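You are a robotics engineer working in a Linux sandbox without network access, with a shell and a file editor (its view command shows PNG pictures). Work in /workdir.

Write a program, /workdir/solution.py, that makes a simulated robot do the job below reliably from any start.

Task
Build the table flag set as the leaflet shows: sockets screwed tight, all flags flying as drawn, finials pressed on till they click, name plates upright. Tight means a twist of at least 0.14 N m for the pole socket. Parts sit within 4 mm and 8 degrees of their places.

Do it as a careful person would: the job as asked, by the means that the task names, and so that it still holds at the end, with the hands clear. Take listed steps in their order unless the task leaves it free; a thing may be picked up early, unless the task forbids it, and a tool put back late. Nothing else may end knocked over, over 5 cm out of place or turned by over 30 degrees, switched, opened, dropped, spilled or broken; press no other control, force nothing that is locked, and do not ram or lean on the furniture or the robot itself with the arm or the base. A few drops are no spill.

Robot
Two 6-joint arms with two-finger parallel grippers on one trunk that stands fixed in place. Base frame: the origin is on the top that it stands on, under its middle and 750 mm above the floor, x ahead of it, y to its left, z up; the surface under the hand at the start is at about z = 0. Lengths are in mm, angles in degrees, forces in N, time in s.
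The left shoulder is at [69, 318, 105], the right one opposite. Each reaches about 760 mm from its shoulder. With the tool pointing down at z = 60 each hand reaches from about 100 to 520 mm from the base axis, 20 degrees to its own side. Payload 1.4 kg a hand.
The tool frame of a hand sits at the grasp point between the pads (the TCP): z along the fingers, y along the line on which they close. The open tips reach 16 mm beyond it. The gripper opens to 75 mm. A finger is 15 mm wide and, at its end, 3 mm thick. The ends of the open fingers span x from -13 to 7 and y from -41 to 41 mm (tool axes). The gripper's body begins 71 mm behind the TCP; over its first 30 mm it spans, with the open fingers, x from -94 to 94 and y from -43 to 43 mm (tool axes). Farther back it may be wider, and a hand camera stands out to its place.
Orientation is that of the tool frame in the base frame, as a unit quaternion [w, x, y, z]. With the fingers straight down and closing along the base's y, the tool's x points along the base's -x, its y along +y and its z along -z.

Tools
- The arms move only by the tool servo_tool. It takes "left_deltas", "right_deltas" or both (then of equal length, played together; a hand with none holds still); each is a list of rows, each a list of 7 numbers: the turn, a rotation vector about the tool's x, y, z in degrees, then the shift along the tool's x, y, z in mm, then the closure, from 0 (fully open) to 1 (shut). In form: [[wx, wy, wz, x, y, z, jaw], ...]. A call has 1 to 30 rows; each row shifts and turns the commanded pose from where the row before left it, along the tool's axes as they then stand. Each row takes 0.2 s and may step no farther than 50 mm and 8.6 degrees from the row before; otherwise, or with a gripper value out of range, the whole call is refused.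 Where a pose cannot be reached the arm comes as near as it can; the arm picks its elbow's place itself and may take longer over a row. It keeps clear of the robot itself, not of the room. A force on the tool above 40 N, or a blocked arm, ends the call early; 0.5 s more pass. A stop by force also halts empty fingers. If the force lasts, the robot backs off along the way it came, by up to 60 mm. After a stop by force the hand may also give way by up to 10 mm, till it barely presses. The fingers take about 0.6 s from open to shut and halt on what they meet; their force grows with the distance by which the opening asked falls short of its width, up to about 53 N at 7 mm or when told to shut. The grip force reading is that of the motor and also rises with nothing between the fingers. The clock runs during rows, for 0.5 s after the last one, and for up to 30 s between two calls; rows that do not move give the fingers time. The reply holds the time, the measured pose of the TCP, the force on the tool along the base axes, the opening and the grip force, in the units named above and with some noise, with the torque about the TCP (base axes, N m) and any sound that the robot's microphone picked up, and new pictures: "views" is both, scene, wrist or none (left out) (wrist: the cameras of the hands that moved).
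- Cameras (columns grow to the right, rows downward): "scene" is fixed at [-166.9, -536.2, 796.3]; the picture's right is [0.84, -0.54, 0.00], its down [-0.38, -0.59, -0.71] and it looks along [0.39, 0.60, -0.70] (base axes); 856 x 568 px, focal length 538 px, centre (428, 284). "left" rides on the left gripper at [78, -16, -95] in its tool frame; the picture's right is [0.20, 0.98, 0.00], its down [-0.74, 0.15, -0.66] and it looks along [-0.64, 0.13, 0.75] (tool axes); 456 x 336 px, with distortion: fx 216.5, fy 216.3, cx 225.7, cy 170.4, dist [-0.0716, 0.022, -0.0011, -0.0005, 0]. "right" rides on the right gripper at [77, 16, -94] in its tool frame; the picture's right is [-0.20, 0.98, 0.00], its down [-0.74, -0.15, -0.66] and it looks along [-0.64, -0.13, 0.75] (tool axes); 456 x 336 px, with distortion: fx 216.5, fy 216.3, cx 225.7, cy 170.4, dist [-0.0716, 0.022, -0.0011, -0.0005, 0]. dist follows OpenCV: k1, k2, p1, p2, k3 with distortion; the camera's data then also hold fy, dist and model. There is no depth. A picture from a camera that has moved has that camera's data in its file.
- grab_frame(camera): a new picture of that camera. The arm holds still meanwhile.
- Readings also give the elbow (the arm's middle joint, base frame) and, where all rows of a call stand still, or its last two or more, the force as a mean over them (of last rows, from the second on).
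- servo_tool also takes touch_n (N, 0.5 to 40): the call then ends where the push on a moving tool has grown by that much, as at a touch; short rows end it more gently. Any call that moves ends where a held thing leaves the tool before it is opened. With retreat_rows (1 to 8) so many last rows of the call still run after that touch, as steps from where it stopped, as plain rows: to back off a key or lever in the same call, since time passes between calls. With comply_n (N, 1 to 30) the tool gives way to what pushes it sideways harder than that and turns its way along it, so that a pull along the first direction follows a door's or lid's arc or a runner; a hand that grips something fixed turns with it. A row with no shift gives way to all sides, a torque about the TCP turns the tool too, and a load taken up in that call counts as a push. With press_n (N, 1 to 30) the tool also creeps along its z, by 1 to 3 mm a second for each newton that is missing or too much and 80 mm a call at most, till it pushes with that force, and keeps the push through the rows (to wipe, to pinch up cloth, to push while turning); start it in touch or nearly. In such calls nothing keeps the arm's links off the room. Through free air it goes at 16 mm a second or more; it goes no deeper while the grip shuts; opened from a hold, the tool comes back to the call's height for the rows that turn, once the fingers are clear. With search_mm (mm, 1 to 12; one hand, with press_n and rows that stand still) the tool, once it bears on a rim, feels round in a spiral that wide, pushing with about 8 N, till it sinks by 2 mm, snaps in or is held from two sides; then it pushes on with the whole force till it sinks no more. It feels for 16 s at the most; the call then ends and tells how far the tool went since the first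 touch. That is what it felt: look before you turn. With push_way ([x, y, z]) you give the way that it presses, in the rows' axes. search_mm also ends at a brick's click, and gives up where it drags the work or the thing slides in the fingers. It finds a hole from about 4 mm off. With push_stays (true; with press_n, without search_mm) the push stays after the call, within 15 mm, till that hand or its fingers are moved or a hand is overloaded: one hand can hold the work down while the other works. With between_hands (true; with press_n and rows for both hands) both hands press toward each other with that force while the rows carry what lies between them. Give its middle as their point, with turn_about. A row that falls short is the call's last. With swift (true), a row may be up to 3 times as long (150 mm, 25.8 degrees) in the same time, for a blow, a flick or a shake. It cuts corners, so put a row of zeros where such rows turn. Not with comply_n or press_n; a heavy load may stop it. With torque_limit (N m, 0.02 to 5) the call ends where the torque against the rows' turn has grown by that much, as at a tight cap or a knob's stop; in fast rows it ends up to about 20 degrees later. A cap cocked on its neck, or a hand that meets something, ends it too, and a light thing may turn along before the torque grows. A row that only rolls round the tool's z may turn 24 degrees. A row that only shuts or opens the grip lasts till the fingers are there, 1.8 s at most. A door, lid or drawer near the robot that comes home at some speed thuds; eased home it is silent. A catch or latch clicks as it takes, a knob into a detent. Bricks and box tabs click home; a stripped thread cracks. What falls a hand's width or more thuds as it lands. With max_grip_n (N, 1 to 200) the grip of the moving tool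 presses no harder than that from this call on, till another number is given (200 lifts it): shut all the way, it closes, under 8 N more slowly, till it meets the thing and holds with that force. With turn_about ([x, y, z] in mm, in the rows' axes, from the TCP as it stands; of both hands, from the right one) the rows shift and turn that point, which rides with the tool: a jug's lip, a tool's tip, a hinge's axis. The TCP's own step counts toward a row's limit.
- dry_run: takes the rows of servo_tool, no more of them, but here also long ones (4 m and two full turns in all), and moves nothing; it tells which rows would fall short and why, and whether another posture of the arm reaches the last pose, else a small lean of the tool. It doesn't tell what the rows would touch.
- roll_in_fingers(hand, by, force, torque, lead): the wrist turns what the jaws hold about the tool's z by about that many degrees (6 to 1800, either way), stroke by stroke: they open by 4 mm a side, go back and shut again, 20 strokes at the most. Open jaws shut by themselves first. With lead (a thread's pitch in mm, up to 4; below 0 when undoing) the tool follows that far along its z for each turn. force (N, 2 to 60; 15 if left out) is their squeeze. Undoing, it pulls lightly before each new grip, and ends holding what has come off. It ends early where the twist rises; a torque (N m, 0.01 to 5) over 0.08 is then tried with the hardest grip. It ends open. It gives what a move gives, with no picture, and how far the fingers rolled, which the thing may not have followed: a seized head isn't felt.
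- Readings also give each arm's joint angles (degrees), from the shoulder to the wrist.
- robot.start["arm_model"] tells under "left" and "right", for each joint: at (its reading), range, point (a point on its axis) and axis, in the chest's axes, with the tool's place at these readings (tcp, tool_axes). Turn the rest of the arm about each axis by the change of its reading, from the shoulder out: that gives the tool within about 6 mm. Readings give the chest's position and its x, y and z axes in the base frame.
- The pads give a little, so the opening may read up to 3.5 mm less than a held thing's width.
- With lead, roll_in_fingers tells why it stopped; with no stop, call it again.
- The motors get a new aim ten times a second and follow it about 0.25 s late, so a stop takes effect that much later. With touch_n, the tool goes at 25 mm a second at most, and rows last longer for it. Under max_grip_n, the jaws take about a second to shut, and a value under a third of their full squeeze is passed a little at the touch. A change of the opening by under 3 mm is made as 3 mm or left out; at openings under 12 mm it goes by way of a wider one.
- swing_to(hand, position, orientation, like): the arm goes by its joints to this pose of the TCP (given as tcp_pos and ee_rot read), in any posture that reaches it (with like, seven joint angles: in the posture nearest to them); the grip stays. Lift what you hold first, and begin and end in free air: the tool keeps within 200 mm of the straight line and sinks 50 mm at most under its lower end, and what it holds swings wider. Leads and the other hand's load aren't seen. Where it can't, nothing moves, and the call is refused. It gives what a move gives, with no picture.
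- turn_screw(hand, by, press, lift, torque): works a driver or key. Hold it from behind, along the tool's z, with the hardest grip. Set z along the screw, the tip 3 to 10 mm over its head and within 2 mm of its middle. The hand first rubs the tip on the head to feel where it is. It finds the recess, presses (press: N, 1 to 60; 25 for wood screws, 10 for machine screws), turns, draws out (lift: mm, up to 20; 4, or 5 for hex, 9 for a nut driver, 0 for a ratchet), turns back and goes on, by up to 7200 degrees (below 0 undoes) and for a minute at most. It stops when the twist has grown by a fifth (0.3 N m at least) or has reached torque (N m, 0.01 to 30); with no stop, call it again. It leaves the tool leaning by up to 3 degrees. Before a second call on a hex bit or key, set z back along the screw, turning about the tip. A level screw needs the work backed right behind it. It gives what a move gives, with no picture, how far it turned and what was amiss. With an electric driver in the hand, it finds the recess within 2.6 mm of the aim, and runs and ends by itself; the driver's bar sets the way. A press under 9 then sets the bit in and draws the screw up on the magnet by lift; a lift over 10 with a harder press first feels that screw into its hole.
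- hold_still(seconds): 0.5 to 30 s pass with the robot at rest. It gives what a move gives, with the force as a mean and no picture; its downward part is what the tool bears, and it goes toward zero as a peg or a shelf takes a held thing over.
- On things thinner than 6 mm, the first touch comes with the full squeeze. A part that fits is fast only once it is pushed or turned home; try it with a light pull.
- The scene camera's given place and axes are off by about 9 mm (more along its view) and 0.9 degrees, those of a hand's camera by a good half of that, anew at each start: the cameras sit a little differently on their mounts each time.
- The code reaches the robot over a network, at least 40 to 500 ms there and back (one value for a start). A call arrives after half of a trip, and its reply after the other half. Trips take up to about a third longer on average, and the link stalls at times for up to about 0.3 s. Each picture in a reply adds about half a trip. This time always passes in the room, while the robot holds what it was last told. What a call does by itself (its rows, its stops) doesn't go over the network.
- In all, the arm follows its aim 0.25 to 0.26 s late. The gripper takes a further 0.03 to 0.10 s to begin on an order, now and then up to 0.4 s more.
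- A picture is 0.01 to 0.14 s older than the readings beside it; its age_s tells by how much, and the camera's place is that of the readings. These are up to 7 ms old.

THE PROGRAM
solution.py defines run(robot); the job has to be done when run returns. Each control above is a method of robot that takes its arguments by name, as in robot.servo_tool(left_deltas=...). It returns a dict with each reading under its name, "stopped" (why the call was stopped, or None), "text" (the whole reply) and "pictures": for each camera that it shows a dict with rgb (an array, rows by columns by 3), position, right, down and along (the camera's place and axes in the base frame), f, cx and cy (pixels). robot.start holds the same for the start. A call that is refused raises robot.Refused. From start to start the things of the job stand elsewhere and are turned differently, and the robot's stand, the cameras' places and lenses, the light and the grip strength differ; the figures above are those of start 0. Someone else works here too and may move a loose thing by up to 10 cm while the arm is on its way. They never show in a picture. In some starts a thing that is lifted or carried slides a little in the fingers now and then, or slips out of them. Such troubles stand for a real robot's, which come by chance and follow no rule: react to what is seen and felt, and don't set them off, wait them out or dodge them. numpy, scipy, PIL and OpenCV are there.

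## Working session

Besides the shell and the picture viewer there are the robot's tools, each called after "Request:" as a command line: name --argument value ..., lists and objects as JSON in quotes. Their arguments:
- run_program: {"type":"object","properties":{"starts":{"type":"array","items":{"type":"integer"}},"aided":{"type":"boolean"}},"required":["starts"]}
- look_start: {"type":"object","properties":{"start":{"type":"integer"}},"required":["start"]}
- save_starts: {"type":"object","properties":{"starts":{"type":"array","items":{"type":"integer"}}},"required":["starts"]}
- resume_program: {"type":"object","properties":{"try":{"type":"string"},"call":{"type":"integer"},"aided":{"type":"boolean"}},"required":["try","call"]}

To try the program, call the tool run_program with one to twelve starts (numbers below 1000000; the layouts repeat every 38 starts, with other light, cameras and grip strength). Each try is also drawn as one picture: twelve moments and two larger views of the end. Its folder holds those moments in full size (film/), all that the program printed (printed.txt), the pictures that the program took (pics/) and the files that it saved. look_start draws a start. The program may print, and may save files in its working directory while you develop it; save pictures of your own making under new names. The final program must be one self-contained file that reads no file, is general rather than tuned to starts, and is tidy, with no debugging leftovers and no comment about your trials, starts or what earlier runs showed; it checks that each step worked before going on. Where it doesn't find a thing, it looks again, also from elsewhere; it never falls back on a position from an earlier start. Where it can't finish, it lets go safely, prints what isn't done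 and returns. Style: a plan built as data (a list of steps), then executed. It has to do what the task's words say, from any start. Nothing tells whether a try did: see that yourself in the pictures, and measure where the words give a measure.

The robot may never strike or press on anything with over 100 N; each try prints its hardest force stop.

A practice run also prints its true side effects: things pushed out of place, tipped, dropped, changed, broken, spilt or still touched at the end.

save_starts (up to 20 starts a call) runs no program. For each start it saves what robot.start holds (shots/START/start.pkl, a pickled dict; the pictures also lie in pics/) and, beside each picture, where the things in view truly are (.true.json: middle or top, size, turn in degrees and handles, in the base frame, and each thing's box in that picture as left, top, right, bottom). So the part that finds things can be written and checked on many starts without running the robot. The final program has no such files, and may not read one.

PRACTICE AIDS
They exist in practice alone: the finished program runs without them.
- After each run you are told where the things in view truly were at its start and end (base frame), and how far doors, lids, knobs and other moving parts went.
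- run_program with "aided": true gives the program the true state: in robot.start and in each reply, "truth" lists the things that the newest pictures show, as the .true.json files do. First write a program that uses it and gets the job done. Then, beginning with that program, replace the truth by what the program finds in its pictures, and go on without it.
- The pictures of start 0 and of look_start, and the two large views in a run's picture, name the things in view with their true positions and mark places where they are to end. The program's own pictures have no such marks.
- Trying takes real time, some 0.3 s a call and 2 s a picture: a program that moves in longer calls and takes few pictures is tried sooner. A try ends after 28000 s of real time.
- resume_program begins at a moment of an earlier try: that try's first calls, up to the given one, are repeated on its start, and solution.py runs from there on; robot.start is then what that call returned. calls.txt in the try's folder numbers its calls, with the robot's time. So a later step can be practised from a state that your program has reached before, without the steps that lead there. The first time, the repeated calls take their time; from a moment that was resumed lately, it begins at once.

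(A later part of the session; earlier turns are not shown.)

```bash
cd /workdir && python - <<'EOF'
s=open('src/d_vision.py').read()
s=s.replace('''def outline_motion(outline, T, view):
    """How far each outline point moves across its edge (pixels) for each part of a nudge of T."""''','''def outline_motion(outline, T, view, centre):
    """How far each outline point moves across its edge (pixels) for each part of a nudge of T round the centre."""''')
s=s.replace("np.cross(world - T[:3, 3], pull)","np.cross(world - centre, pull)")
s=s.replace("reaches=(6, 3, 2), prior=None, sway=0.6):","reaches=(6, 3, 2), prior=None, sway=0.6, pivot=(0, 0, 0)):")
s=s.replace('''    slack is how far (mm and degrees, outer axes) the pose may be from the prior, sway how far (mm) each camera
    may be from its place. The fit's support is the share of the outline that lies on an edge."""
    T, prior = start, start if prior is None else prior
''','''    slack is how far (mm and degrees, outer axes, round the pivot) the pose may be from the prior, sway how far (mm)
    each camera may be from its place. The fit's support is the share of the outline that lies on an edge."""
    T, prior, about = start, start if prior is None else prior, shift(*pivot)
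''')
s=s.replace("motion = outline_motion(outline, T, view)","motion = outline_motion(outline, T, view, (T @ about)[:3, 3])")
s=s.replace("away = np.concatenate([offset(T, prior), np.zeros(3 * len(views))])","away = np.concatenate([offset(T @ about, prior @ about), np.zeros(3 * len(views))])")
s=s.replace("        T = nudge(T, state[:6])\n","        T = nudge(T @ about, state[:6]) @ inverse(about)\n")
open('src/d_vision.py','w').write(s)
s=open('shapefit.py').read().replace("outline_motion(o,it['T'],v)","outline_motion(o,it['T'],v,it['T'][:3,3])"); open('shapefit.py','w').write(s)
s=open('src/h_search.py').read()
s=s.replace("[piece for other in near for piece in other.pieces()], reaches)","[piece for other in near for piece in other.pieces()], reaches, pivot=kind.middle)")
s=s.replace('''def levelling(''','''def bare_table(views):
    """Points of the table within easy reach where the views show nothing but its top."""
    points = np.dstack(np.broadcast_arrays(*np.meshgrid(np.arange(130, 440, 10), np.arange(-480, 480, 10)), 0.0))
    votes, voters = np.sum([view.votes("pale", view.pixels(points)) for view in views], 0)
    bare = cv2.erode(np.uint8(votes > -0.3 * voters), np.ones((5, 5), np.uint8))
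    return points[::2, ::2][bare[::2, ::2] > 0]


def levelling(''')
open('src/h_search.py','w').write(s)
s=open('src/k_stock.py').read()
s=s.replace("    cell.things.remove(UNSEEN)\n","    cell.things.remove(UNSEEN)\n    cell.bare = bare_table(cell.views)\n")
s+="    cell.views = []\n"
open('src/k_stock.py','w').write(s)
s=open('src/i_cell.py').read()
s=s.replace("self.busy, self.views = None, []","self.busy, self.views, self.bare = None, [], None")
s=s.replace('''    def all(self, *kinds):''','''    def holder(self, thing):
        return next((arm for arm in self.arms if arm.held is thing), None)

    def all(self, *kinds):''')
open('src/i_cell.py','w').write(s)
s=open('src/f_arm.py').read()
s=s.replace("self.held, self.grasp = None, None","self.held, self.grasp, self.grips = None, None, None")
open('src/f_arm.py','w').write(s)
EOF
cat > src/l_handling.py <<'EOF'


# ---------------------------------------------------------------- finding a part again

def look_round(cell, point, distance, count, views=(), **options):
    """The given views of a point and so many more, each from another side."""
    views = list(views)
    for _ in range(count):
        views.append(cell.look_at(point, distance, apart_from=views, **options))
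    return views


def locate(cell, thing):
    """Finds a loose thing afresh from near, and gives the views. If it is not where it was, the hands look ever farther round."""
    kind, others = thing.kind, cell.others(thing)
    for _ in range(3):
        spot, views, reach = thing.middle(), [], 10 + 0.4 * kind.size.max()
        for count in (2, 1):
            views = look_round(cell, spot, 150 + 0.4 * kind.size.max(), count, views, skip=[thing])
            best = max([fit_thing(kind, thing.pose, views, others)] + search(kind, views, spot - reach, spot + reach, others), key=lambda found: found.score)
            print(f"    {kind.name} scores {best.score:.2f}, {length(best.middle() - spot):.1f} mm from where it was, lean {lean(best.pose):.0f}")
            if best.score > SURE:
                break
        if best.score > 0.6 * SURE and length(best.middle() - spot) < 2 * reach:
            thing.pose, thing.score = best.pose, best.score
            return views
        print(f"the {kind.name} is not where it was")
        cell.views = look_round(cell, spot, 290, 2)
        found = search(kind, cell.views + views, spot - 170, spot + 170, others)
        if not found or found[0].score < 0.6 * SURE:
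            cell.things = others
            try:
                found = find_for_sure(cell, kind, 1, *TABLE)
            finally:
                cell.things = others + [thing]
        thing.pose, cell.views = found[0].pose, []
    raise Trouble(f"the {kind.name} doesn't show clearly")


def confirm(cell, thing, view, views):
    """Checks in a new view that a thing is still where the older views showed it, and refines its pose."""
    slack, others = (1.5, 1.5, 1.5, 3, 3, 3), cell.others(thing)
    score = fit_thing(thing.kind, thing.pose, [view], others, slack, (4, 3, 2)).score
    before = thing.pose
    if score < 0.5 * min(thing.score, SURE):
        raise Trouble(f"the {thing.kind.name} has moved ({score:.2f})")
    thing.pose = fit_thing(thing.kind, thing.pose, [view, *views], others, slack, (3, 2, 2)).pose
    print(f"    confirmed {score:.2f}", offset(thing.pose, before))


# ---------------------------------------------------------------- taking and setting down

def gripping(arm):
    return arm.grips.width - 4.5 < arm.width < arm.grips.width + 2.5 if arm.grips.width > 6 else 1.2 < arm.width < arm.grips.width + 2


def check_grip(arm):
    """Looks how the held thing sits between the pads, and gives the picture."""
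    view, kind = arm.look(), arm.held.kind
    if not gripping(arm):
        raise Trouble(f"the {kind.name} is not between the fingers")
    inner, believed = copy.copy(view), inverse(arm.grasp)
    inner.place(np.eye(4), arm.build.camera, arm.gains)
    pivot = carry(arm.grasp, [(-2, 0, 7)])[0]

    def fitted(x, z, tilt):
        start = nudge(believed @ shift(*pivot), (x, 0, z, 0, tilt, 0)) @ shift(*-pivot)
        return fit_outline(kind.solids, start, [inner], (2.5, 0.4, 2.5, 1, 5, 1), reaches=(6, 3, 2, 2), sway=0.05, pivot=pivot)

    best = fitted(0, 0, 0)
    if best.support < 0.7:
        best = max([best] + [fitted(*start) for start in zip(*grid((-5, 0, 5), (-5, 0, 5), (-12, 0, 12)))], key=lambda fit: fit.support)
    print(f"    in hand: width {arm.width:.1f} support {best.support:.2f} n {best.count}", offset(best.pose @ shift(*pivot), believed @ shift(*pivot)), best.spread)
    arm.grasp = inverse(best.pose)
    arm.held.pose = arm.tool @ best.pose
    return view


def close_on(arm, thing, grips, grasp):
    """Shuts the fingers on a thing that lies about as planned between them; the pads bring it into their middle."""
    arm.set_opening(0, max_grip_n=grips.force)
    arm.grips = grips
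    if not gripping(arm):
        arm.set_opening(grips.opening)
        raise Trouble(f"the fingers missed the {thing.kind.name} ({arm.width:.1f})")
    arm.held, arm.grasp = thing, grasp @ twist(untwist(inverse(thing.pose @ grasp) @ arm.tool) * (1, 0, 1, 0, 1, 0))


def let_go(arm):
    arm.held = None
    arm.set_opening(arm.grips.opening)


def withdraw(arm, by=APPROACH):
    arm.glide(arm.tool @ shift(z=-by), 8)


def pick(cell, thing, move, views, rise):
    arm = move.arm
    cell.go(arm, arm.solve(thing.pose @ move.grasp @ shift(z=-APPROACH)), move.grips.opening)
    confirm(cell, thing, arm.look(), views)
    tool = thing.pose @ move.grasp
    arm.glide(tool @ shift(z=-9), 8)
    arm.settle(tool @ shift(z=-9), 1.2, 2)
    arm.glide(tool, 4)
    arm.creep(tool, 1.2, 1)
    print("    pick miss", offset(arm.tool, tool))
    close_on(arm, thing, move.grips, move.grasp)
    arm.glide(shift(z=rise) @ arm.tool, 8, free=False)
    check_grip(arm)


def set_down(cell, move, rise):
    arm = move.arm
    cell.go(arm, arm.solve(shift(z=rise) @ move.goal @ arm.grasp))
    check_grip(arm)
    tool = move.goal @ arm.grasp
    arm.glide(shift(z=6) @ tool, 8)
    arm.creep(shift(z=6) @ tool, 1, 1)
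    arm.glide(tool, 3, free=False)
    print("    set down miss", offset(arm.tool, tool))
    let_go(arm)
    withdraw(arm)


# ---------------------------------------------------------------- getting a part into the right grip

@dataclass
class Errand:
    """A thing that is to get to one of some goals, by one of some sets of grips."""
    thing: Thing
    grips: tuple
    rise: float
    move: callable  # (arm, grips, grasps, costs) -> the cheapest Move to a goal, or None
    rests: tuple  # the ways to set it down between two grips: (how it comes to rest, leans at which it may be let go)


def holds(cell, errand, thing):
    """The ways in which the thing is held or could be taken, as (arm, grips, grasps, costs)."""
    arm = cell.holder(thing)
    if arm:
        return [(arm, arm.grips, arm.grasp[None], np.zeros(1))]
    return [(arm, grips, *pick_options(cell, arm, thing, grips, errand.rise, [errand.thing])) for arm in cell.arms for grips in errand.grips]


def free_spots(cell, thing):
    """Places on the bare table for a thing, far apart, those with most room and nearest to the base first."""
    room = np.min([other.distance(cell.bare + 5 * UP) for other in cell.others(thing)], 0) - thing.kind.size.max() / 2
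    worth = np.where(room > 10, np.minimum(room, 55) - 0.06 * length(cell.bare - cell.all(BASE)[0].middle()) - 0.12 * np.abs(cell.bare[:, X] - 290), -np.inf)
    while np.isfinite(worth.max()):
        spot = cell.bare[worth.argmax()]
        worth[length(cell.bare - spot) < 70] = -np.inf
        yield spot


def resting_move(cell, errand, options):
    """The cheapest move to a free spot from which another grip gets the thing to its goal, and how it will rest there."""
    thing, found = errand.thing, []
    for rest, leans in errand.rests:
        for spot in itertools.islice(free_spots(cell, thing), 7):
            yaw, tilt = grid(np.arange(0, 360, 15), leans)
            goals = shift(*spot) @ turn(Z, yaw) @ turn(Y, tilt) @ rest
            goals[:, 2, 3] += 0.5 - carry(goals, thing.kind.corners)[..., 2].min(1)
            move = cheapest(cheapest_move(cell, arm, thing, grips, grasps, costs, goals, (tilt / 12) ** 2, LIFT) for arm, grips, grasps, costs in options)
            if move:
                resting = Thing(thing.kind, shift(*spot) @ turn(Z, yaw[np.abs(goals - move.goal).sum((1, 2)).argmin()]) @ rest)
                onward = cheapest(errand.move(*option) for option in holds(cell, errand, resting))
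                found.append((move.cost + (onward.cost if onward else 50), move, resting.pose))
                if sum(choice[0] < 50 for choice in found) >= 3:
                    break
        if found and min(choice[0] for choice in found) < 50:
            break
    if not found:
        raise Trouble(f"no way is found to move the {thing.kind.name}")
    return min(found, key=lambda choice: choice[0])[1:]


LIFT = 35.0


def fetch(cell, errand):
    """Gets the thing into a hand, if need be by way of the table, so that it can go to its goal; gives that move."""
    thing = errand.thing
    for _ in range(6):
        holder = cell.holder(thing)
        if not holder:
            views = locate(cell, thing)
            thing.pose = squared_up(thing.pose) if thing.kind in (SOCKET, FINIAL, POLE) else thing.pose
        options = holds(cell, errand, thing)
        move = cheapest(errand.move(*option) for option in options)
        if move and holder:
            return move
        if not move:
            move, resting = resting_move(cell, errand, options)
        print(f"    move: {move.arm.name} cost {move.cost:.1f} grasp at", move.grasp[:3, 3], f"tilt {180 - lean(move.grasp):.0f} goal", move.goal[:3, 3], f"lean {lean(move.goal):.0f}")
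        if holder:
            set_down(cell, move, LIFT)
            thing.pose = resting
        else:
            pick(cell, thing, move, views, errand.rise)
    raise Trouble(f"the {thing.kind.name} can't be got into a fit grip")
EOF
cat > src/m_sockets.py <<'EOF'


# ---------------------------------------------------------------- sockets

ROUND = np.arange(0, 360, 15)
SOCKET_GRIPS = Grips(SOCKET, 17.3, 40, 25, lambda x, height, tilt, depth: ((height - 28) / 6) ** 2 + (tilt / 50) ** 2 + ((depth - 5) / 6) ** 2,
                     [0], (24, 28, 32), ROUND, np.arange(-90, 91, 7.5), (1, 5, 9))
SOCKET_RESTS = ((SOCKET.rests[0], (0, 8, -8, 15, -15, 22, -22, 28, -28)), (SOCKET.rests[1], (0, 10, -10)))


def seat(cell, place, height):
    return cell.all(BASE)[0].pose @ shift(*place, height)


def socket_errand(cell, socket, stud):
    def move(arm, grips, grasps, costs):
        upright = lean(grasps) > 155
        return cheapest_move(cell, arm, socket, grips, grasps[upright], costs[upright], all_round(seat(cell, stud, BASE_TOP)), 0, LIFT)

    return Errand(socket, (SOCKET_GRIPS,), LIFT, move, SOCKET_RESTS)
EOF
cat > x2.py <<'EOF'
def run(robot):
    cell,i,state=begin(robot)
    try:
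        if i==0:
            take_stock(cell); print(len(cell.bare),[(t.kind.name[:6],round(t.score,2)) for t in cell.things[3:]]); checkpoint(cell,1,'stock')
        if i<=1:
            socket=max(cell.all(SOCKET),key=lambda t:t.score)
            move=fetch(cell,socket_errand(cell,socket,STUDS[1])); arm=move.arm
            cell.go(arm,arm.solve(shift(z=LIFT)@move.goal@arm.grasp)); check_grip(arm); print(truths(cell,'socket','base'))
            checkpoint(cell,2,'hover',move)
    except Exception: traceback.print_exc(file=sys.stdout)
    finish(cell)
EOF
python build.py dev.py x2.py && cat > t19.py <<'EOF'
from t18 import *
names={k.name:k for k in [BASE,POLE_BOARD,FLAG_BOARD,SOCKET,FINIAL,POLE,TRAY,LEAFLET,*FLAGS,*PLATES]}
F={**pickle.load(open('v/found0.pkl','rb')),**pickle.load(open('v/found1.pkl','rb'))}
def stocked(run):
    cell,T=offline_cell(run); cell.things=cell.things[:3]+[Thing(names[n],p) for n,p in F[run]]; cell.bare=bare_table(cell.views); return cell
if __name__=='__main__':
  for run in RUNS:
    cell=stocked(run); print(run,len(cell.bare))
    for so,stud in zip(cell.all(SOCKET),STUDS):
        t=time.process_time(); so.pose=squared_up(so.pose); e=socket_errand(cell,so,stud); o=holds(cell,e,so); m=cheapest(e.move(*a) for a in o)
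        try:
            if not m: m,r=resting_move(cell,e,o); on=cheapest(e.move(*a) for a in holds(cell,e,Thing(SOCKET,r)))
            else: on=m
            print(' ',so.pose[:3,3].round(),round(lean(so.pose)),[len(a[2]) for a in o],m.arm.name,round(m.cost,1),'tilt',round(180-lean(m.grasp)),m.goal[:3,3].round(),round(lean(m.goal)),on and (on.arm.name,round(on.cost,1)),round(time.process_time()-t,1))
        except Trouble as x: print(' ',so.pose[:3,3].round(),round(lean(so.pose)),[len(a[2]) for a in o],x)
EOF
python t19.py
```

```text
010_start1 346
  [443. 262.  21.] 89 [3, 0] no way is found to move the socketTraceback (most recent call last):
  File "/workdir/t19.py", line 12, in <module>
    if not m: m,r=resting_move(cell,e,o); on=cheapest(e.move(*a) for a in holds(cell,e,Thing(SOCKET,r)))
                  ~~~~~~~~~~~~^^^^^^^^^^
  File "/workdir/S.py", line 1727, in resting_move
    onward = cheapest(errand.move(*option) for option in holds(cell, errand, resting))
                                                         ~~~~~^^^^^^^^^^^^^^^^^^^^^^^
  File "/workdir/S.py", line 1703, in holds
    return [(arm, grips, *pick_options(cell, arm, thing, grips, errand.rise, [errand.thing])) for arm in cell.arms for grips in errand.grips]
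                          ~~~~~~~~~~~~^^^^^^^^^^^^^^^^^^^^^^^^^^^^^^^^^^^^^^^^^^^^^^^^^^^^^^
  File "/workdir/S.py", line 1444, in pick_options
    costs[alive] += room_costs(cell.space(arm, work_hand(arm, grips), [thing, *skip]), tools[alive], rise)
                    ~~~~~~~~~~^^^^^^^^^^^^^^^^^^^^^^^^^^^^^^^^^^^^^^^^^^^^^^^^^^^^^^^^^^^^^^^^^^^^^^^^^^^^
  File "/workdir/S.py", line 1432, in room_costs
    room = space.clearance(np.nan_to_num(space.arm.solve(T[alive])))
  File "/workdir/S.py", line 947, in clearance
    return np.concatenate([self.clearance(part) for part in np.array_split(q, len(q) // 300)])
                           ~~~~~~~~~~~~~~^^^^^^
  File "/workdir/S.py", line 947, in clearance
    return np.concatenate([self.clearance(part) for part in np.array_split(q, len(q) // 300)])
                           ~~~~~~~~~~~~~~^^^^^^
  File "/workdir/S.py", line 947, in clearance
    return np.concatenate([self.clearance(part) for part in np.array_split(q, len(q) // 300)])
                           ~~~~~~~~~~~~~~^^^^^^
  [Previous line repeated 990 more times]
    sary = _nx.swapaxes(ary, axis, 0)
    return _wrapfunc(a, 'swapaxes', axis1, axis2)
RecursionError: maximum recursion depth exceeded
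```

```bash
cd /workdir && sed -i 's|np.array_split(q, len(q) // 300)|np.array_split(q, len(q) // 300 + 1)|' src/g_planning.py && python t19.py 2>&1 | tail -40
```

```text
010_start1 346
  [443. 262.  21.] 89 [3, 0] no way is found to move the socket
  [487. 178.  13.] 85 [42, 0] left 3.6 tilt 45 [290. 120.   2.] 8 ('left', np.float64(0.0)) 3.1
  [391. 266.  23.] 101 [7, 0] left 9.2 tilt 68 [ 190. -100.    6.] 22 ('left', np.float64(0.1)) 3.5
010_start3 270
  [251. 107.  23.] 102 [6, 1] left 9.3 tilt 68 [290.  40.   6.] 22 ('right', np.float64(0.0)) 3.1
  [112. 227.  15.] 101 [0, 0] no way is found to move the socket
  [386. 166.  24.] 101 [15, 8] left 9.2 tilt 68 [210.  20.   6.] 22 ('right', np.float64(0.0)) 3.6
011_start7 368
  [353.  37.   4.] 1 [400, 400] right 0.1 tilt 15 [ 427. -158.   19.] 0 ('right', np.float64(0.1)) 1.2
  [430. -29.  15.] 101 [0, 0] no way is found to move the socket
  [265.   5.  24.] 120 [6, 0] left 12.6 tilt 75 [250. 300.   7.] 28 ('left', np.float64(0.1)) 0.8
011_start12 335
  [430. 228.  27.] 120 [0, 0] no way is found to move the socket
  [362. 248.  23.] 101 [2, 0] no way is found to move the socket
  [478. 353.  15.] 102 [1, 0] left 11.0 tilt 68 [210.  80.   7.] 28 ('right', np.float64(0.1)) 2.5
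011_start18 357
  [341. 267.  21.] 89 [80, 5] left 3.2 tilt 52 [ 290. -120.    2.] 8 ('left', np.float64(0.1)) 2.9
  [223. 265.  15.] 101 [10, 1] left 8.7 tilt 60 [ 370. -100.    6.] 22 ('right', np.float64(0.0)) 2.7
  [442. 128.  13.] 90 [18, 6] left 4.2 tilt 52 [290. 120.   2.] 8 ('left', np.float64(0.0)) 2.9
011_start25 309
  [429. 339.  15.] 100 [0, 0] no way is found to move the socket
  [195. 527.  11.] 92 [4, 0] left 11.6 tilt 75 [310.  20.   7.] 28 ('left', np.float64(0.0)) 4.3
  [318. 502.  22.] 100 [0, 0] no way is found to move the socket
011_start34 352
  [302. 330.  21.] 90 [36, 0] left 8.9 tilt 68 [290. 160.   4.] 15 ('left', np.float64(0.0)) 3.2
  [192. 380.  15.] 102 [13, 0] left 10.0 tilt 75 [290. 160.   6.] 22 ('left', np.float64(0.0)) 3.1
  [494. 474.   5.] 74 [0, 0] no way is found to move the socket
011_start36 298
  [380. 208.  24.] 101 [6, 0] left 9.6 tilt 68 [ 270. -100.    6.] 22 ('right', np.float64(0.0)) 2.9
  [430. 338.  13.] 84 [1, 0] no way is found to move the socket
  [181. 408.  15.] 100 [0, 0] no way is found to move the socket
```

```bash
cd /workdir && python - <<'EOF'
s=open('src/m_sockets.py').read()
s=s.replace('''Grips(SOCKET, 17.3, 40, 25, lambda x, height, tilt, depth: ((height - 28) / 6) ** 2 + (tilt / 50) ** 2 + ((depth - 5) / 6) ** 2,
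                     [0], (24, 28, 32), ROUND, np.arange(-90, 91, 7.5), (1, 5, 9))''','''Grips(SOCKET, 17.3, 31, 25, lambda x, height, tilt, depth: ((height - 28) / 6) ** 2 + (tilt / 60) ** 2 + ((depth - 6) / 7) ** 2,
                     [0], (22, 26, 30, 34), ROUND, np.arange(-135, 136, 7.5), (2, 6, 9.5, 12.5))''')
open('src/m_sockets.py','w').write(s)
EOF
cat > t20.py <<'EOF'
from t19 import *
def why(cell,thing,grips,arm,rise=35):
    tools=thing.pose@grips.tools; low=moved_balls(tools,work_hand(arm,grips)); ok=(low[...,2]-low[...,3]).min(1)>NEEDED; n0=ok.sum()
    ok&=np.abs(tools[:,2,Y])<.45
    r=np.isfinite(reach_costs(arm,tools,rise)); t=tools[ok&r]; out={}
    if not len(t): return n0,ok.sum(),0
    b=moved_balls(t,work_hand(arm,grips)); G=[]
    for th in cell.others(thing):
        g=gap_to_things(b+(0,0,0,0),[th]); G.append(g); k=(g<NEEDED).sum()
        if k: out[th.kind.name[:6]]=int(k)
    return int(n0),int(ok.sum()),len(t),out,round(np.min(G,0).max(),1)
if __name__=='__main__':
  print(len(SOCKET_GRIPS.tools))
  for run in RUNS:
    cell=stocked(run); print(run)
    for so in cell.all(SOCKET):
        so.pose=squared_up(so.pose); n=len(pick_options(cell,cell.arms[0],so,SOCKET_GRIPS,35)[0])
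        print(' ',so.middle().round(),round(lean(so.pose)),round(heading(so.pose,Z)),n,why(cell,so,SOCKET_GRIPS,cell.arms[0]) if n<30 else '')
EOF
python t20.py
```

```text
8616
010_start1
  [459. 252.  21.] 89 -33 112 
  [469. 184.  15.] 85 162 107 
  [375. 275.  20.] 101 150 35 
010_start3
  [236. 117.  19.] 102 146 35 
  [119. 209.  11.] 101 -68 0 (103, 103, 80, {'arm fo': 34, 'pole b': 7}, np.float64(7.5))
  [383. 148.  20.] 101 -100 123 
011_start7
  [353.  36.  23.] 1 -164 400 
  [448. -27.  12.] 101 5 12 (144, 144, 15, {'leafle': 3}, np.float64(8.3))
  [249.   0.  15.] 120 -164 91 
011_start12
  [447. 229.  17.] 120 4 6 (156, 156, 39, {'leafle': 33}, np.float64(8.7))
  [381. 250.  19.] 101 5 60 
  [465. 339.  11.] 102 -133 14 (127, 127, 33, {'pole b': 10, 'pole': 5, 'socket': 6}, np.float64(8.2))
011_start18
  [341. 248.  21.] 89 -89 221 
  [208. 254.  11.] 101 -142 82 
  [425. 136.  13.] 90 153 123 
011_start25
  [426. 320.  11.] 100 -97 92 
  [182. 514.  11.] 92 -136 32 
  [336. 501.  19.] 100 -4 0 (697, 427, 171, {'laundr': 110, 'pole b': 90, 'pole': 130}, np.float64(-6.2))
011_start34
  [318. 321.  21.] 90 -29 190 
  [195. 362.  12.] 102 -81 82 
  [476. 474.  10.] 74 -180 0 (510, 436, 144, {'laundr': 119, 'pole b': 39, 'pole': 29}, np.float64(1.9))
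011_start36
  [384. 227.  20.] 101 77 62 
  [413. 347.  15.] 84 153 7 (736, 506, 187, {'leafle': 2, 'pole b': 124, 'pole': 165}, np.float64(6.3))
  [199. 413.  12.] 100 14 7 (153, 153, 100, {'laundr': 59, 'pole b': 78, 'pole': 14}, np.float64(6.3))
```

```bash
cd /workdir && cat > t21.py <<'EOF'
from t19 import *
from mont import mont
ims=[]
for run,p in (('011_start25',(336,501,19)),('011_start34',(476,474,10)),('010_start3',(119,209,11))):
    cell=stocked(run); V=calibrated(run)[0]; p=np.array(p,float)
    for v in best_views(V,p,20,4): ims.append(crop(v,p,90,250))
    for t in cell.all(TRAY,POLE_BOARD,POLE): print(run,t.kind.name,*[b.round() for b in t.bounds()])
cv2.imwrite('v/a.png',mont(ims,4))
EOF
python t21.py
```

```text
011_start25 laundry tray [268. 529.   2.] [564. 749. 154.]
011_start25 pole board [193. 285.  -4.] [393. 506.  32.]
011_start25 pole [228. 460.   4.] [241. 476. 162.]
011_start25 pole [287. 458.   5.] [300. 477. 163.]
011_start25 pole [347. 458.   5.] [360. 471. 163.]
011_start34 laundry tray [306. 499.   2.] [603. 722. 152.]
011_start34 pole board [233. 241.  -1.] [435. 464.  34.]
011_start34 pole [267. 414.   7.] [280. 427. 165.]
011_start34 pole [326. 415.   8.] [339. 428. 166.]
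011_start34 pole [386. 416.   7.] [399. 429. 165.]
010_start3 laundry tray [257. 340.  -2.] [555. 567. 151.]
010_start3 pole board [186.  92.  -1.] [391. 317.  34.]
010_start3 pole [222. 266.   6.] [235. 279. 164.]
010_start3 pole [280. 267.   7.] [293. 280. 165.]
010_start3 pole [340. 269.   7.] [353. 282. 165.]
```

View /workdir/v/a.png

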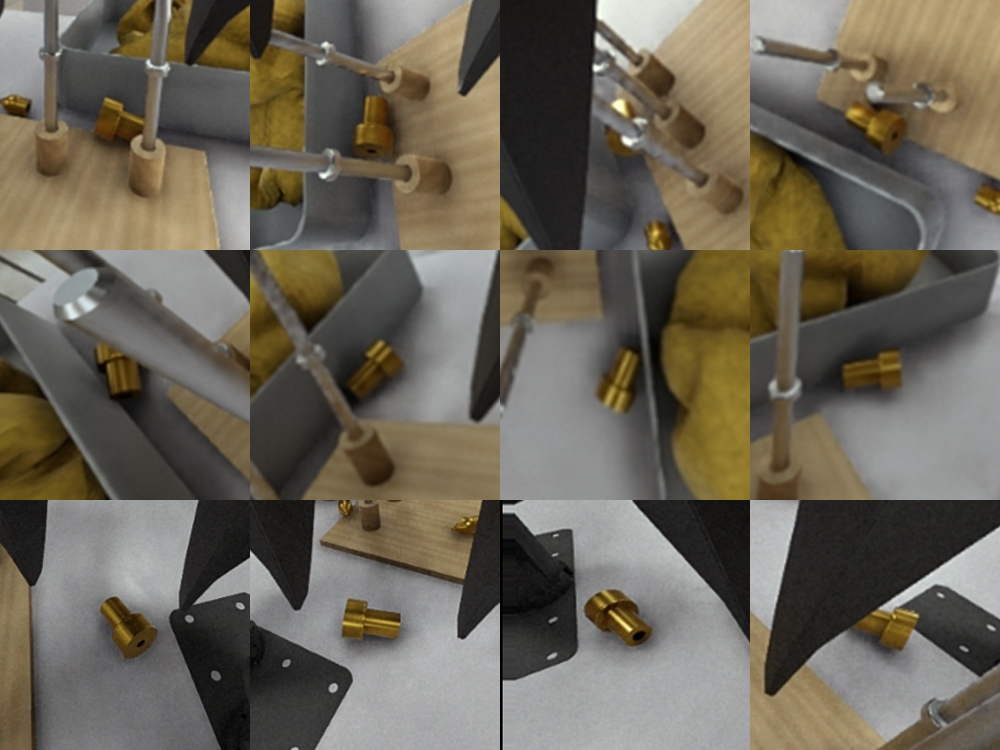

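```bash
cd /workdir
python build.py dev.py x2.py
```

```text
(no output)
```

Request:
run_program --starts '[1,18]' --aided true

```text
start 1: the program ran to its end; ended at 176 s after 67 calls; force stops 0; side effects: none; picture: runs/012_start1/film.png
truly, at the start (base frame, mm): flag set base middle [275.0, 12.0, 17.0], turned -11.0 degrees; flag pole middle [288.0, 365.0, 87.0], turned -90.0 degrees; chinese table flag middle [410.0, -263.0, 12.0], turned -45.0 degrees; flag pole middle [348.0, 365.0, 87.0], turned -90.0 degrees; office flag middle [252.0, -185.0, 9.0], turned -121.0 degrees; flag pole middle [408.0, 365.0, 87.0], turned -90.0 degrees; german table flag middle [348.0, -252.0, 37.0], turned -90.0 degrees; china name plate middle [348.0, -385.0, 25.0], turned 0.0 degrees; germany name plate middle [348.0, -350.0, 25.0], turned 0.0 degrees; pole socket middle [362.0, 282.0, 20.0], turned 97.0 degrees; finial middle [307.0, 431.0, 8.0], turned -62.0 degrees; pole socket middle [457.0, 192.0, 16.0], turned -7.0 degrees; finial middle [385.0, 207.0, 16.0], turned -125.0 degrees; pole socket middle [447.0, 260.0, 22.0], turned 57.0 degrees; finial middle [232.0, 227.0, 8.0], turned 34.0 degrees; pole board middle [348.0, 295.0, 18.0], turned -90.0 degrees
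truly, at the end (base frame, mm): flag set base middle [275.0, 12.0, 17.0], turned -11.0 degrees; flag pole middle [288.0, 365.0, 87.0], turned -90.0 degrees; chinese table flag middle [410.0, -263.0, 12.0], turned -45.0 degrees; flag pole middle [348.0, 365.0, 87.0], turned -90.0 degrees; office flag middle [252.0, -185.0, 9.0], turned -121.0 degrees; flag pole middle [408.0, 365.0, 87.0], turned -90.0 degrees; german table flag middle [348.0, -252.0, 37.0], turned -90.0 degrees; china name plate middle [348.0, -385.0, 25.0], turned 0.0 degrees; germany name plate middle [348.0, -350.0, 25.0], turned 0.0 degrees; pole socket middle [362.0, 282.0, 20.0], turned 97.0 degrees; finial middle [307.0, 431.0, 8.0], turned -62.0 degrees; pole socket middle [457.0, 192.0, 16.0], turned -7.0 degrees; finial middle [385.0, 207.0, 16.0], turned -125.0 degrees; pole socket middle [447.0, 260.0, 22.0], turned 57.0 degrees; finial middle [232.0, 227.0, 8.0], turned 34.0 degrees; pole board middle [348.0, 295.0, 18.0], turned -90.0 degrees
arms calibrated on 416 points, 0.37 pixels off
347 [('leafle', 0.0), ('laundr', 0.0), ('base', 0.75), ('office', 0.73), ('German', 0.57), ('Chines', 0.6), ('flag b', 0.74), ('China ', 0.33), ('German', 0.95), ('pole b', 0.8), ('pole', 0.94), ('pole', 0.94), ('pole', 0.92), ('socket', 0.75), ('socket', 0.7), ('socket', 0.69), ('finial', 0.8), ('finial', 0.6), ('finial', 0.58)]
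== ck 62 clock 136 cpu 24 next 1 stock
    socket scores 0.84, 1.5 mm from where it was, lean 89
Traceback (most recent call last):
  File "solution.py", line 1860, in run
    move=fetch(cell,socket_errand(cell,socket,STUDS[1])); arm=move.arm
  File "solution.py", line 1754, in fetch
    move, resting = resting_move(cell, errand, options)
                    ~~~~~~~~~~~~^^^^^^^^^^^^^^^^^^^^^^^
  File "solution.py", line 1734, in resting_move
    raise Trouble(f"no way is found to move the {thing.kind.name}")
<run_path>.Trouble: no way is found to move the socket
end clock 176.1 cpu 25 calls 67

start 18: the program ran to its end; ended at 218 s after 76 calls; force stops 0; side effects: flag socket is still touched; picture: runs/012_start18/film.png
truly, at the start (base frame, mm): flag set base middle [318.0, 9.0, 17.0], turned -168.0 degrees; flag pole middle [288.0, 365.0, 87.0], turned -90.0 degrees; chinese table flag middle [472.0, -322.0, 13.0], turned -127.0 degrees; flag pole middle [348.0, 365.0, 87.0], turned -90.0 degrees; office flag middle [308.0, -306.0, 16.0], turned -179.0 degrees; flag pole middle [408.0, 365.0, 87.0], turned -90.0 degrees; german table flag middle [348.0, -252.0, 37.0], turned -89.0 degrees; china name plate middle [348.0, -385.0, 25.0], turned 0.0 degrees; germany name plate middle [348.0, -350.0, 25.0], turned 0.0 degrees; pole socket middle [218.0, 254.0, 12.0], turned 126.0 degrees; finial middle [304.0, 331.0, 16.0], turned 129.0 degrees; pole socket middle [437.0, 140.0, 14.0], turned 64.0 degrees; finial middle [350.0, 195.0, 16.0], turned 178.0 degrees; pole socket middle [351.0, 251.0, 22.0], turned -177.0 degrees; finial middle [269.0, 194.0, 16.0], turned 56.0 degrees; pole board middle [348.0, 295.0, 18.0], turned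 -90.0 degrees
truly, at the end (base frame, mm): flag set base middle [318.0, 9.0, 17.0], turned -168.0 degrees; flag pole middle [288.0, 365.0, 87.0], turned -90.0 degrees; chinese table flag middle [472.0, -322.0, 13.0], turned -127.0 degrees; flag pole middle [348.0, 365.0, 87.0], turned -90.0 degrees; office flag middle [308.0, -306.0, 16.0], turned -179.0 degrees; flag pole middle [408.0, 365.0, 87.0], turned -90.0 degrees; german table flag middle [348.0, -252.0, 37.0], turned -89.0 degrees; china name plate middle [348.0, -385.0, 25.0], turned 0.0 degrees; germany name plate middle [348.0, -350.0, 25.0], turned 0.0 degrees; pole socket middle [218.0, 254.0, 12.0], turned 126.0 degrees; finial middle [304.0, 331.0, 16.0], turned 129.0 degrees; pole socket middle [437.0, 140.0, 14.0], turned 64.0 degrees; finial middle [350.0, 195.0, 16.0], turned 178.0 degrees; pole socket middle [350.0, 251.0, 22.0], turned -177.0 degrees; finial middle [269.0, 194.0, 16.0], turned 56.0 degrees; pole board middle [348.0, 295.0, 18.0], turned -90.0 degrees
arms calibrated on 442 points, 0.32 pixels off
352 [('leafle', 0.0), ('laundr', 0.0), ('base', 0.73), ('Chines', 0.69), ('office', 0.6), ('German', 0.71), ('flag b', 0.76), ('China ', 0.27), ('German', 0.94), ('pole b', 0.8), ('pole', 0.87), ('pole', 0.85), ('pole', 0.88), ('socket', 0.68), ('socket', 0.62), ('socket', 0.62), ('finial', 0.64), ('finial', 0.6), ('finial', 0.57)]
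== ck 62 clock 148 cpu 29 next 1 stock
    socket scores 0.72, 0.7 mm from where it was, lean 91
    move: right cost 3.0 grasp at [ 9.33  0.   38.37] tilt 52 goal [290.  120.    2.4] lean 8
    confirmed 0.65 [ 0.11  0.08  0.03 -0.61  0.32 -0.09]
    pick miss [ 0.88  1.61 -5.21  0.25  0.06  0.17]
Traceback (most recent call last):
  File "solution.py", line 1860, in run
    move=fetch(cell,socket_errand(cell,socket,STUDS[1])); arm=move.arm
  File "solution.py", line 1760, in fetch
    pick(cell, thing, move, views, errand.rise)
    ~~~~^^^^^^^^^^^^^^^^^^^^^^^^^^^^^^^^^^^^^^^
  File "solution.py", line 1669, in pick
    arm.glide(shift(z=rise) @ arm.tool, 8, free=False)
    ~~~~~~~~~^^^^^^^^^^^^^^^^^^^^^^^^^^^^^^^^^^^^^^^^^
  File "solution.py", line 854, in glide
    self.follow(self.line(self.tool, goal, eased(count)), free)
                ~~~~~~~~~^^^^^^^^^^^^^^^^^^^^^^^^^^^^^^^
  File "solution.py", line 847, in line
    raise Trouble(f"the {self.name} arm can't reach that far")
<run_path>.Trouble: the right arm can't reach that far
end clock 217.4 cpu 32 calls 76
```

```bash
cd /workdir && cat > al.py <<'EOF'
# al.py run hand first last : aims vs reads
import sys
from lg import *
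run,h=sys.argv[1:3]; a,b=int(sys.argv[3]),int(sys.argv[4]); L=load(run); off=int(sys.argv[5]) if len(sys.argv)>5 else 0
for i,n,aim,read,r in aims(L,h):
    if a<=i+1+off<=b: print(i+1+off,n,'read',read.round(1),'lag',(aim-read).round(2),'z',r[h+'_tcp_pos'],'F',r[h+'_wrist_force'],'w',r[h+'_gripper_width'],r['stopped'] or '')
EOF
python al.py 012_start18 right 66 80; python - <<'EOF'
import pickle
L=pickle.load(open('/workdir/runs/012_start18/log.pkl','rb'))
for n,k,r in L['calls'][-5:]: print(n,[l for l in r['text'].split('\n') if not l.startswith(('left','right_','chest','clock'))])
EOF
```

```text
69 26 read [ 57.3  52.   45.5  44.  -21.2 -28.8] lag [ 0.26  0.28  1.35 -1.62 -0.65 -0.55] z [347.8, 223.3, 85.3] F [-6.2, -10.8, -2.3] w 30.4 
70 1 read [ 57.3  52.   45.5  44.  -21.2 -28.8] lag [ 0.26  0.28  1.35 -1.62 -0.65 -0.55] z [347.8, 223.3, 85.5] F [-3.3, -6.1, -0.2] w 30.4 
71 7 read [ 58.8  58.9  39.1  44.2 -20.2 -27.4] lag [ 0.21  0.21  1.06 -0.08  0.19  0.37] z [343.9, 242.7, 55.7] F [-8.3, -13.2, -1.7] w 30.4 
72 5 read [ 58.5  59.   39.2  44.4 -20.7 -27.6] lag [ 0.01 -0.49  1.39 -1.05  0.09  0.2 ] z [344.9, 240.9, 53.8] F [-1.6, -2.7, -0.8] w 30.4 
73 5 read [ 58.6  59.1  40.   43.6 -20.4 -27.1] lag [ 0.04 -0.84  0.8  -0.55  0.05 -0.04] z [344.2, 241.7, 49.1] F [3.7, 6.3, 2.0] w 30.4 
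74 4 read [ 59.1  61.2  35.7  45.  -20.  -27. ] lag [ 0.41 -0.63  2.5  -0.95  0.32  0.53] z [344.0, 249.3, 51.7] F [-7.1, -13.2, -2.0] w 30.4 
75 2 read [ 59.1  61.   37.8  43.  -20.5 -27. ] lag [ 0.45 -1.71  1.6  -0.75 -0.27  0.59] z [343.0, 250.7, 44.7] F [-0.2, -1.0, -1.8] w 30.4 
76 2 read [ 59.2  61.   37.8  43.  -20.5 -26.7] lag [ 0.35 -1.71  1.6  -0.75 -0.27  0.29] z [342.2, 250.7, 44.7] F [0.9, 1.7, 0.4] w 16.8 
servo_tool ["right joints allow a turn about the tool's z of: [150.0, -90.0]"]
servo_tool ["right joints allow a turn about the tool's z of: [150.0, -90.0]"]
servo_tool ["right joints allow a turn about the tool's z of: [150.0, -90.0]"]
servo_tool ["right joints allow a turn about the tool's z of: [150.0, -90.0]"]
servo_tool ["right joints allow a turn about the tool's z of: [150.0, -90.0]"]
```

```bash
cd /workdir && python - <<'EOF'
s=open('src/j_moves.py').read()
s=s.replace('''    The pads meet the part at (x, 0, height), depth beyond the TCP. The tool leans by tilt from the part's z, toward a heading."""

    def __init__(self, kind, width, opening, force, cost, xs, heights, headings, tilts, depths, tip_room=0.3):''','''    In the given frame, the pads meet the part at (x, 0, height), depth beyond the TCP, and the tool leans by tilt
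    from z toward a heading."""

    def __init__(self, kind, width, opening, force, cost, xs, heights, headings, tilts, depths, frame=np.eye(4), tip_room=0.3):''')
s=s.replace("tools = shift(x, 0, height) @ turn(Z, towards)","tools = frame @ shift(x, 0, height) @ turn(Z, towards)")
s=s.replace('''    leeway = np.min([arm.leeway(arm.solve(T)) for T in (tools, tools @ shift(z=-APPROACH), shift(z=rise) @ tools)], 0)
    return np.where(leeway > 2.5, 2 * ramp(leeway, 16, 2) ** 2, np.inf)''','''    postures = arm.solve(np.array([tools, tools @ shift(z=-APPROACH), shift(z=rise) @ tools]))
    leeway, elbow = arm.leeway(postures).min(0), np.nan_to_num(postures[..., 2]).min(0)
    return np.where((leeway > 2.5) & (elbow > 37), 2 * ramp(leeway, 16, 2) ** 2 + 5 * ramp(elbow, 70, 37) ** 2, np.inf)''')
s=s.replace("np.where(room > NEEDED, 3 * ramp(room, 16, NEEDED) ** 2, np.inf))","np.where(room > 1.5, 3 * ramp(room, 16, NEEDED) ** 2 + 6 * ramp(room, NEEDED, 1.5), np.inf))")
old=s[s.index("    tools = thing.pose @ grips.tools\n"):s.index("def cheapest_move")]
new='''    tools, hand = thing.pose @ grips.tools, work_hand(arm, grips)
    alive = np.flatnonzero((np.abs(tools[:, 2, Y]) < 0.55) & (tools[:, 2, Z] < 0.2) & above_table(tools, hand))
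    costs = grips.costs[alive] + reach_costs(arm, tools[alive], rise) + 8 * tools[alive, 2, Y] ** 2
    alive, costs = cheap_first(alive, costs, 900)
    alive, costs = cheap_first(alive, costs + room_costs(cell.space(arm, hand, [thing, *skip]), tools[alive], rise), 400)
    return grips.tools[alive], costs


'''
s=s.replace(old,new)
s=s.replace('''def pick_options(''','''def above_table(tools, hand):
    return (tools[:, 2, :3] @ hand[:, :3].T + tools[:, 2, 3:] - hand[:, 3]).min(1) > NEEDED - 1


def cheap_first(items, costs, most):
    order = np.argsort(costs)[:min(most, np.isfinite(costs).sum())]
    return items[order], costs[order]


def pick_options(''')
old=s[s.index("        tools = goals[goal[pairs]] @ grasps[grasp[pairs]]"):s.index("def cheapest(moves)")]
new='''        pairs = pairs[above_table(goals[goal[pairs]] @ grasps[grasp[pairs]], space.hand)]
        pairs, sums = cheap_first(pairs, totals[pairs] + reach_costs(arm, goals[goal[pairs]] @ grasps[grasp[pairs]], rise), 600)
        for first in range(0, len(pairs), 100):
            if best is not None and sums[first] > best.cost - 0.3:
                break
            batch = pairs[first:first + 100]
            full = sums[first:first + 100] + room_costs(space, goals[goal[batch]] @ grasps[grasp[batch]], rise)
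            if full.min() < (np.inf if best is None else best.cost):
                best = Move(full.min(), arm, grips, grasps[grasp[batch[full.argmin()]]], goals[goal[batch[full.argmin()]]])
    return best


'''
s=s.replace(old,new)
s=s.replace('''    """The pose of a round part, turned about its own z till its y is level."""
    return T @ turn(Z, np.degrees(np.arctan2(T[2, Y], T[2, X]))) if lean(T) > 20 else T''','''    """The pose of a round part, turned about its own z till its y is level and its x points down."""
    return T @ turn(Z, np.degrees(np.arctan2(-T[2, Y], -T[2, X])))''')
s=s.replace('''    goal: np.ndarray
''','''    goal: np.ndarray
    resting: np.ndarray = None  # how the thing will lie, if the goal is only a stop on the table
''')
open('src/j_moves.py','w').write(s)

s=open('src/l_handling.py').read()
old=s[s.index("@dataclass\nclass Errand"):]
new='''@dataclass
class Errand:
    """A thing that is to get to a goal.

    move(arm, grips, grasps, costs) gives the cheapest Move there, or None. rests are the ways to leave the thing
    on the table between two grips, from the last to the first: its pose, and the leans at which it may be let go."""
    thing: Thing
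    grips: tuple
    rise: float
    move: callable
    rests: tuple = ()


LIFT = 35.0


def holds(cell, errand, thing):
    """The ways in which the thing is held or could be taken, as (arm, grips, grasps, costs)."""
    arm = cell.holder(thing)
    if arm:
        return [(arm, arm.grips, arm.grasp[None], np.zeros(1))]
    rise = errand.rise if thing is errand.thing else LIFT
    options = [(arm, grips, *pick_options(cell, arm, thing, grips, rise, [errand.thing])) for arm in cell.arms for grips in errand.grips]
    return [option for option in options if len(option[2])]


def free_spots(cell, thing):
    """Places on the bare table for a thing, far apart, those with most room and nearest to the base first."""
    room = np.min([other.distance(cell.bare + 5 * UP) for other in cell.others(thing)], 0) - thing.kind.size.max() / 2
    worth = np.minimum(room, 55) - 0.06 * length(cell.bare - cell.all(BASE)[0].middle()) - 0.12 * np.abs(cell.bare[:, X] - 290)
    worth[room < 10] = -np.inf
    while np.isfinite(worth.max()):
        spot = cell.bare[worth.argmax()]
        worth[length(cell.bare - spot) < 70] = -np.inf
        yield spot


def resting_moves(cell, thing, options, rest, leans):
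    """Moves that leave a thing on the table in a certain way, at one free spot after the other."""
    upright = lean(rest) < 10 and abs(thing.kind.size[X] - thing.kind.size[Y]) < 1
    for spot in itertools.islice(free_spots(cell, thing), 8):
        for yaws in np.split(np.arange(0, 360, 15), 1 if upright else 4):
            yaw, tilt = grid(yaws, leans)
            goals = shift(*spot) @ turn(Z, yaw) @ turn(Y, tilt) @ rest
            goals[:, 2, 3] += 0.5 - carry(goals, thing.kind.corners)[..., 2].min(1)
            move = cheapest(cheapest_move(cell, arm, thing, grips, grasps, costs, goals, (tilt / 12) ** 2, LIFT)
                            for arm, grips, grasps, costs in options)
            if move:
                move.resting = shift(*spot) @ turn(Z, yaw[np.abs(goals - move.goal).sum((1, 2)).argmin()]) @ rest
                yield move


def next_move(cell, errand, thing, stops):
    """The first move of a cheap way to the goal with at most so many stops on the table, at the cost of the whole way."""
    options = holds(cell, errand, thing)
    found = [cheapest(errand.move(*option) for option in options)]
    for later, (rest, leans) in enumerate(errand.rests[:stops] if options else ()):
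        if any(found):
            break
        for move in itertools.islice(resting_moves(cell, errand.thing, options, rest, leans), 8):
            onward = next_move(cell, errand, Thing(thing.kind, move.resting), later)
            if onward:
                move.cost += onward.cost + 3
                found.append(move)
            if len(found) > (3 if thing is errand.thing else 1):
                break
    return cheapest(found)


def fetch(cell, errand):
    """Gets the thing into a hand, if need be by way of the table, so that it can go to its goal; gives that move."""
    thing = errand.thing
    for _ in range(8):
        holder = cell.holder(thing)
        if not holder:
            views = locate(cell, thing)
            thing.pose = squared_up(thing.pose) if thing.kind in (SOCKET, FINIAL, POLE) else thing.pose
        move = next_move(cell, errand, thing, len(errand.rests))
        if not move:
            raise Trouble(f"no way is found to move the {thing.kind.name}")
        print(f"    move: {move.arm.name} cost {move.cost:.1f} grasp at", move.grasp[:3, 3], f"tilt {180 - lean(move.grasp):.0f} goal", move.goal[:3, 3], f"lean {lean(move.goal):.0f}")
        if not holder:
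            pick(cell, thing, move, views, errand.rise)
        elif move.resting is None:
            return move
        else:
            set_down(cell, move, LIFT)
            thing.pose = move.resting
    raise Trouble(f"the {thing.kind.name} can't be got into a fit grip")
'''
s=s.replace(old,new)
open('src/l_handling.py','w').write(s)
s=open('src/m_sockets.py').read()
s=s.replace('''SOCKET_RESTS =''','''SOCKET_END_GRIPS = Grips(SOCKET, 38, 50, 25, lambda x, height, tilt, depth: 2 + ((depth - 6) / 7) ** 2,
                         [0], [0], (0, 180), np.arange(-180, 180, 7.5), (2, 6, 9.5), shift(z=19) @ turn(X, 90))
SOCKET_RESTS =''')
s=s.replace("(SOCKET.rests[1], (0, 10, -10))","(SOCKET.rests[1], (0, -11, 10, -22, 20))")
s=s.replace("upright = lean(grasps) > 155","upright = (lean(grasps) > 155) & (grips is SOCKET_GRIPS)")
s=s.replace("(SOCKET_GRIPS,)","(SOCKET_GRIPS, SOCKET_END_GRIPS)")
open('src/m_sockets.py','w').write(s)
s=open('t19.py').read()
s=s[:s.index("        t=time.process_time()")]+'''        t=time.process_time(); so.pose=squared_up(so.pose); e=socket_errand(cell,so,stud); m=next_move(cell,e,so,2)
        print(' ',so.middle().round(),round(lean(so.pose)),m and (m.arm.name,m.grips.width,round(m.cost,1),'tilt',round(180-lean(m.grasp)),m.goal[:3,3].round(),round(lean(m.goal))),round(time.process_time()-t,1))
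'''
open('t19.py','w').write(s)
EOF
sed -i 's/^np.set_printoptions(precision=2,suppress=True,linewidth=190)/np.set_printoptions(precision=2,suppress=True,linewidth=190,legacy="1.25")/' lg.py; python t19.py
```

```text
010_start1 346
  [459. 252.  21.] 89 ('left', 38, 16.9, 'tilt', 90, array([305., 105.,  14.]), 90) 4.7
  [469. 184.  15.] 85 ('left', 17.3, 6.3, 'tilt', 45, array([290., 120.,   2.]), 8) 3.7
  [375. 275.  20.] 101 ('left', 17.3, 10.8, 'tilt', 68, array([ 190., -100.,    6.]), 22) 3.3
010_start3 270
  [236. 117.  19.] 102 ('left', 17.3, 10.4, 'tilt', 68, array([290.,  40.,   6.]), 22) 3.5
  [119. 209.  11.] 101 ('right', 17.3, 9.2, 'tilt', 60, array([290.,  40.,   4.]), 15) 3.0
  [383. 148.  20.] 101 ('right', 17.3, 11.0, 'tilt', 68, array([290.,  40.,   6.]), 22) 3.4
011_start7 368
  [353.  36.  23.] 1 ('right', 17.3, 0.2, 'tilt', 15, array([ 427., -158.,   19.]), 0) 1.1
  [448. -27.  12.] 101 ('right', 17.3, 19.9, 'tilt', 120, array([ 294., -245.,   22.]), 111) 2.3
  [249.   0.  15.] 120 ('right', 17.3, 18.9, 'tilt', 75, array([ 210., -260.,    7.]), 28) 1.6
011_start12 335
  [447. 229.  17.] 120 ('left', 17.3, 23.9, 'tilt', 135, array([275.,  95.,  14.]), 90) 3.6
  [381. 250.  19.] 101 ('left', 17.3, 17.8, 'tilt', 98, array([306.,  89.,  17.]), 101) 4.0
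  [465. 339.  11.] 102 ('left', 17.3, 11.2, 'tilt', 60, array([210.,  80.,   4.]), 15) 2.8
011_start18 357
  [341. 248.  21.] 89 ('left', 17.3, 6.7, 'tilt', 52, array([ 290., -120.,    2.]), 8) 3.5
  [208. 254.  11.] 101 ('left', 17.3, 9.5, 'tilt', 60, array([290., 120.,   4.]), 15) 2.8
  [425. 136.  13.] 90 ('left', 17.3, 6.1, 'tilt', 52, array([290., 120.,   2.]), 8) 3.0
011_start25 309
  [426. 320.  11.] 100 ('left', 17.3, 10.5, 'tilt', 68, array([370.,  60.,   6.]), 22) 3.9
  [182. 514.  11.] 92 ('left', 17.3, 11.6, 'tilt', 60, array([370.,  60.,   4.]), 15) 3.9
  [336. 501.  19.] 100 None 0.1
011_start34 352
  [318. 321.  21.] 90 ('left', 17.3, 9.4, 'tilt', 68, array([210., 140.,   4.]), 15) 3.3
  [195. 362.  12.] 102 ('left', 17.3, 11.0, 'tilt', 75, array([210., 140.,   6.]), 22) 3.0
  [476. 474.  10.] 74 None 0.1
011_start36 298
  [384. 227.  20.] 101 ('left', 17.3, 10.8, 'tilt', 68, array([ 270., -100.,    6.]), 22) 3.0
  [413. 347.  15.] 84 ('left', 17.3, 17.5, 'tilt', 75, array([ 270., -100.,    7.]), 28) 2.9
  [199. 413.  12.] 100 ('left', 38, 24.0, 'tilt', 90, array([ 276., -121.,   14.]), 90) 3.6
```

```bash
cd /workdir && python build.py dev.py x2.py
```

```text
(no output)
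```

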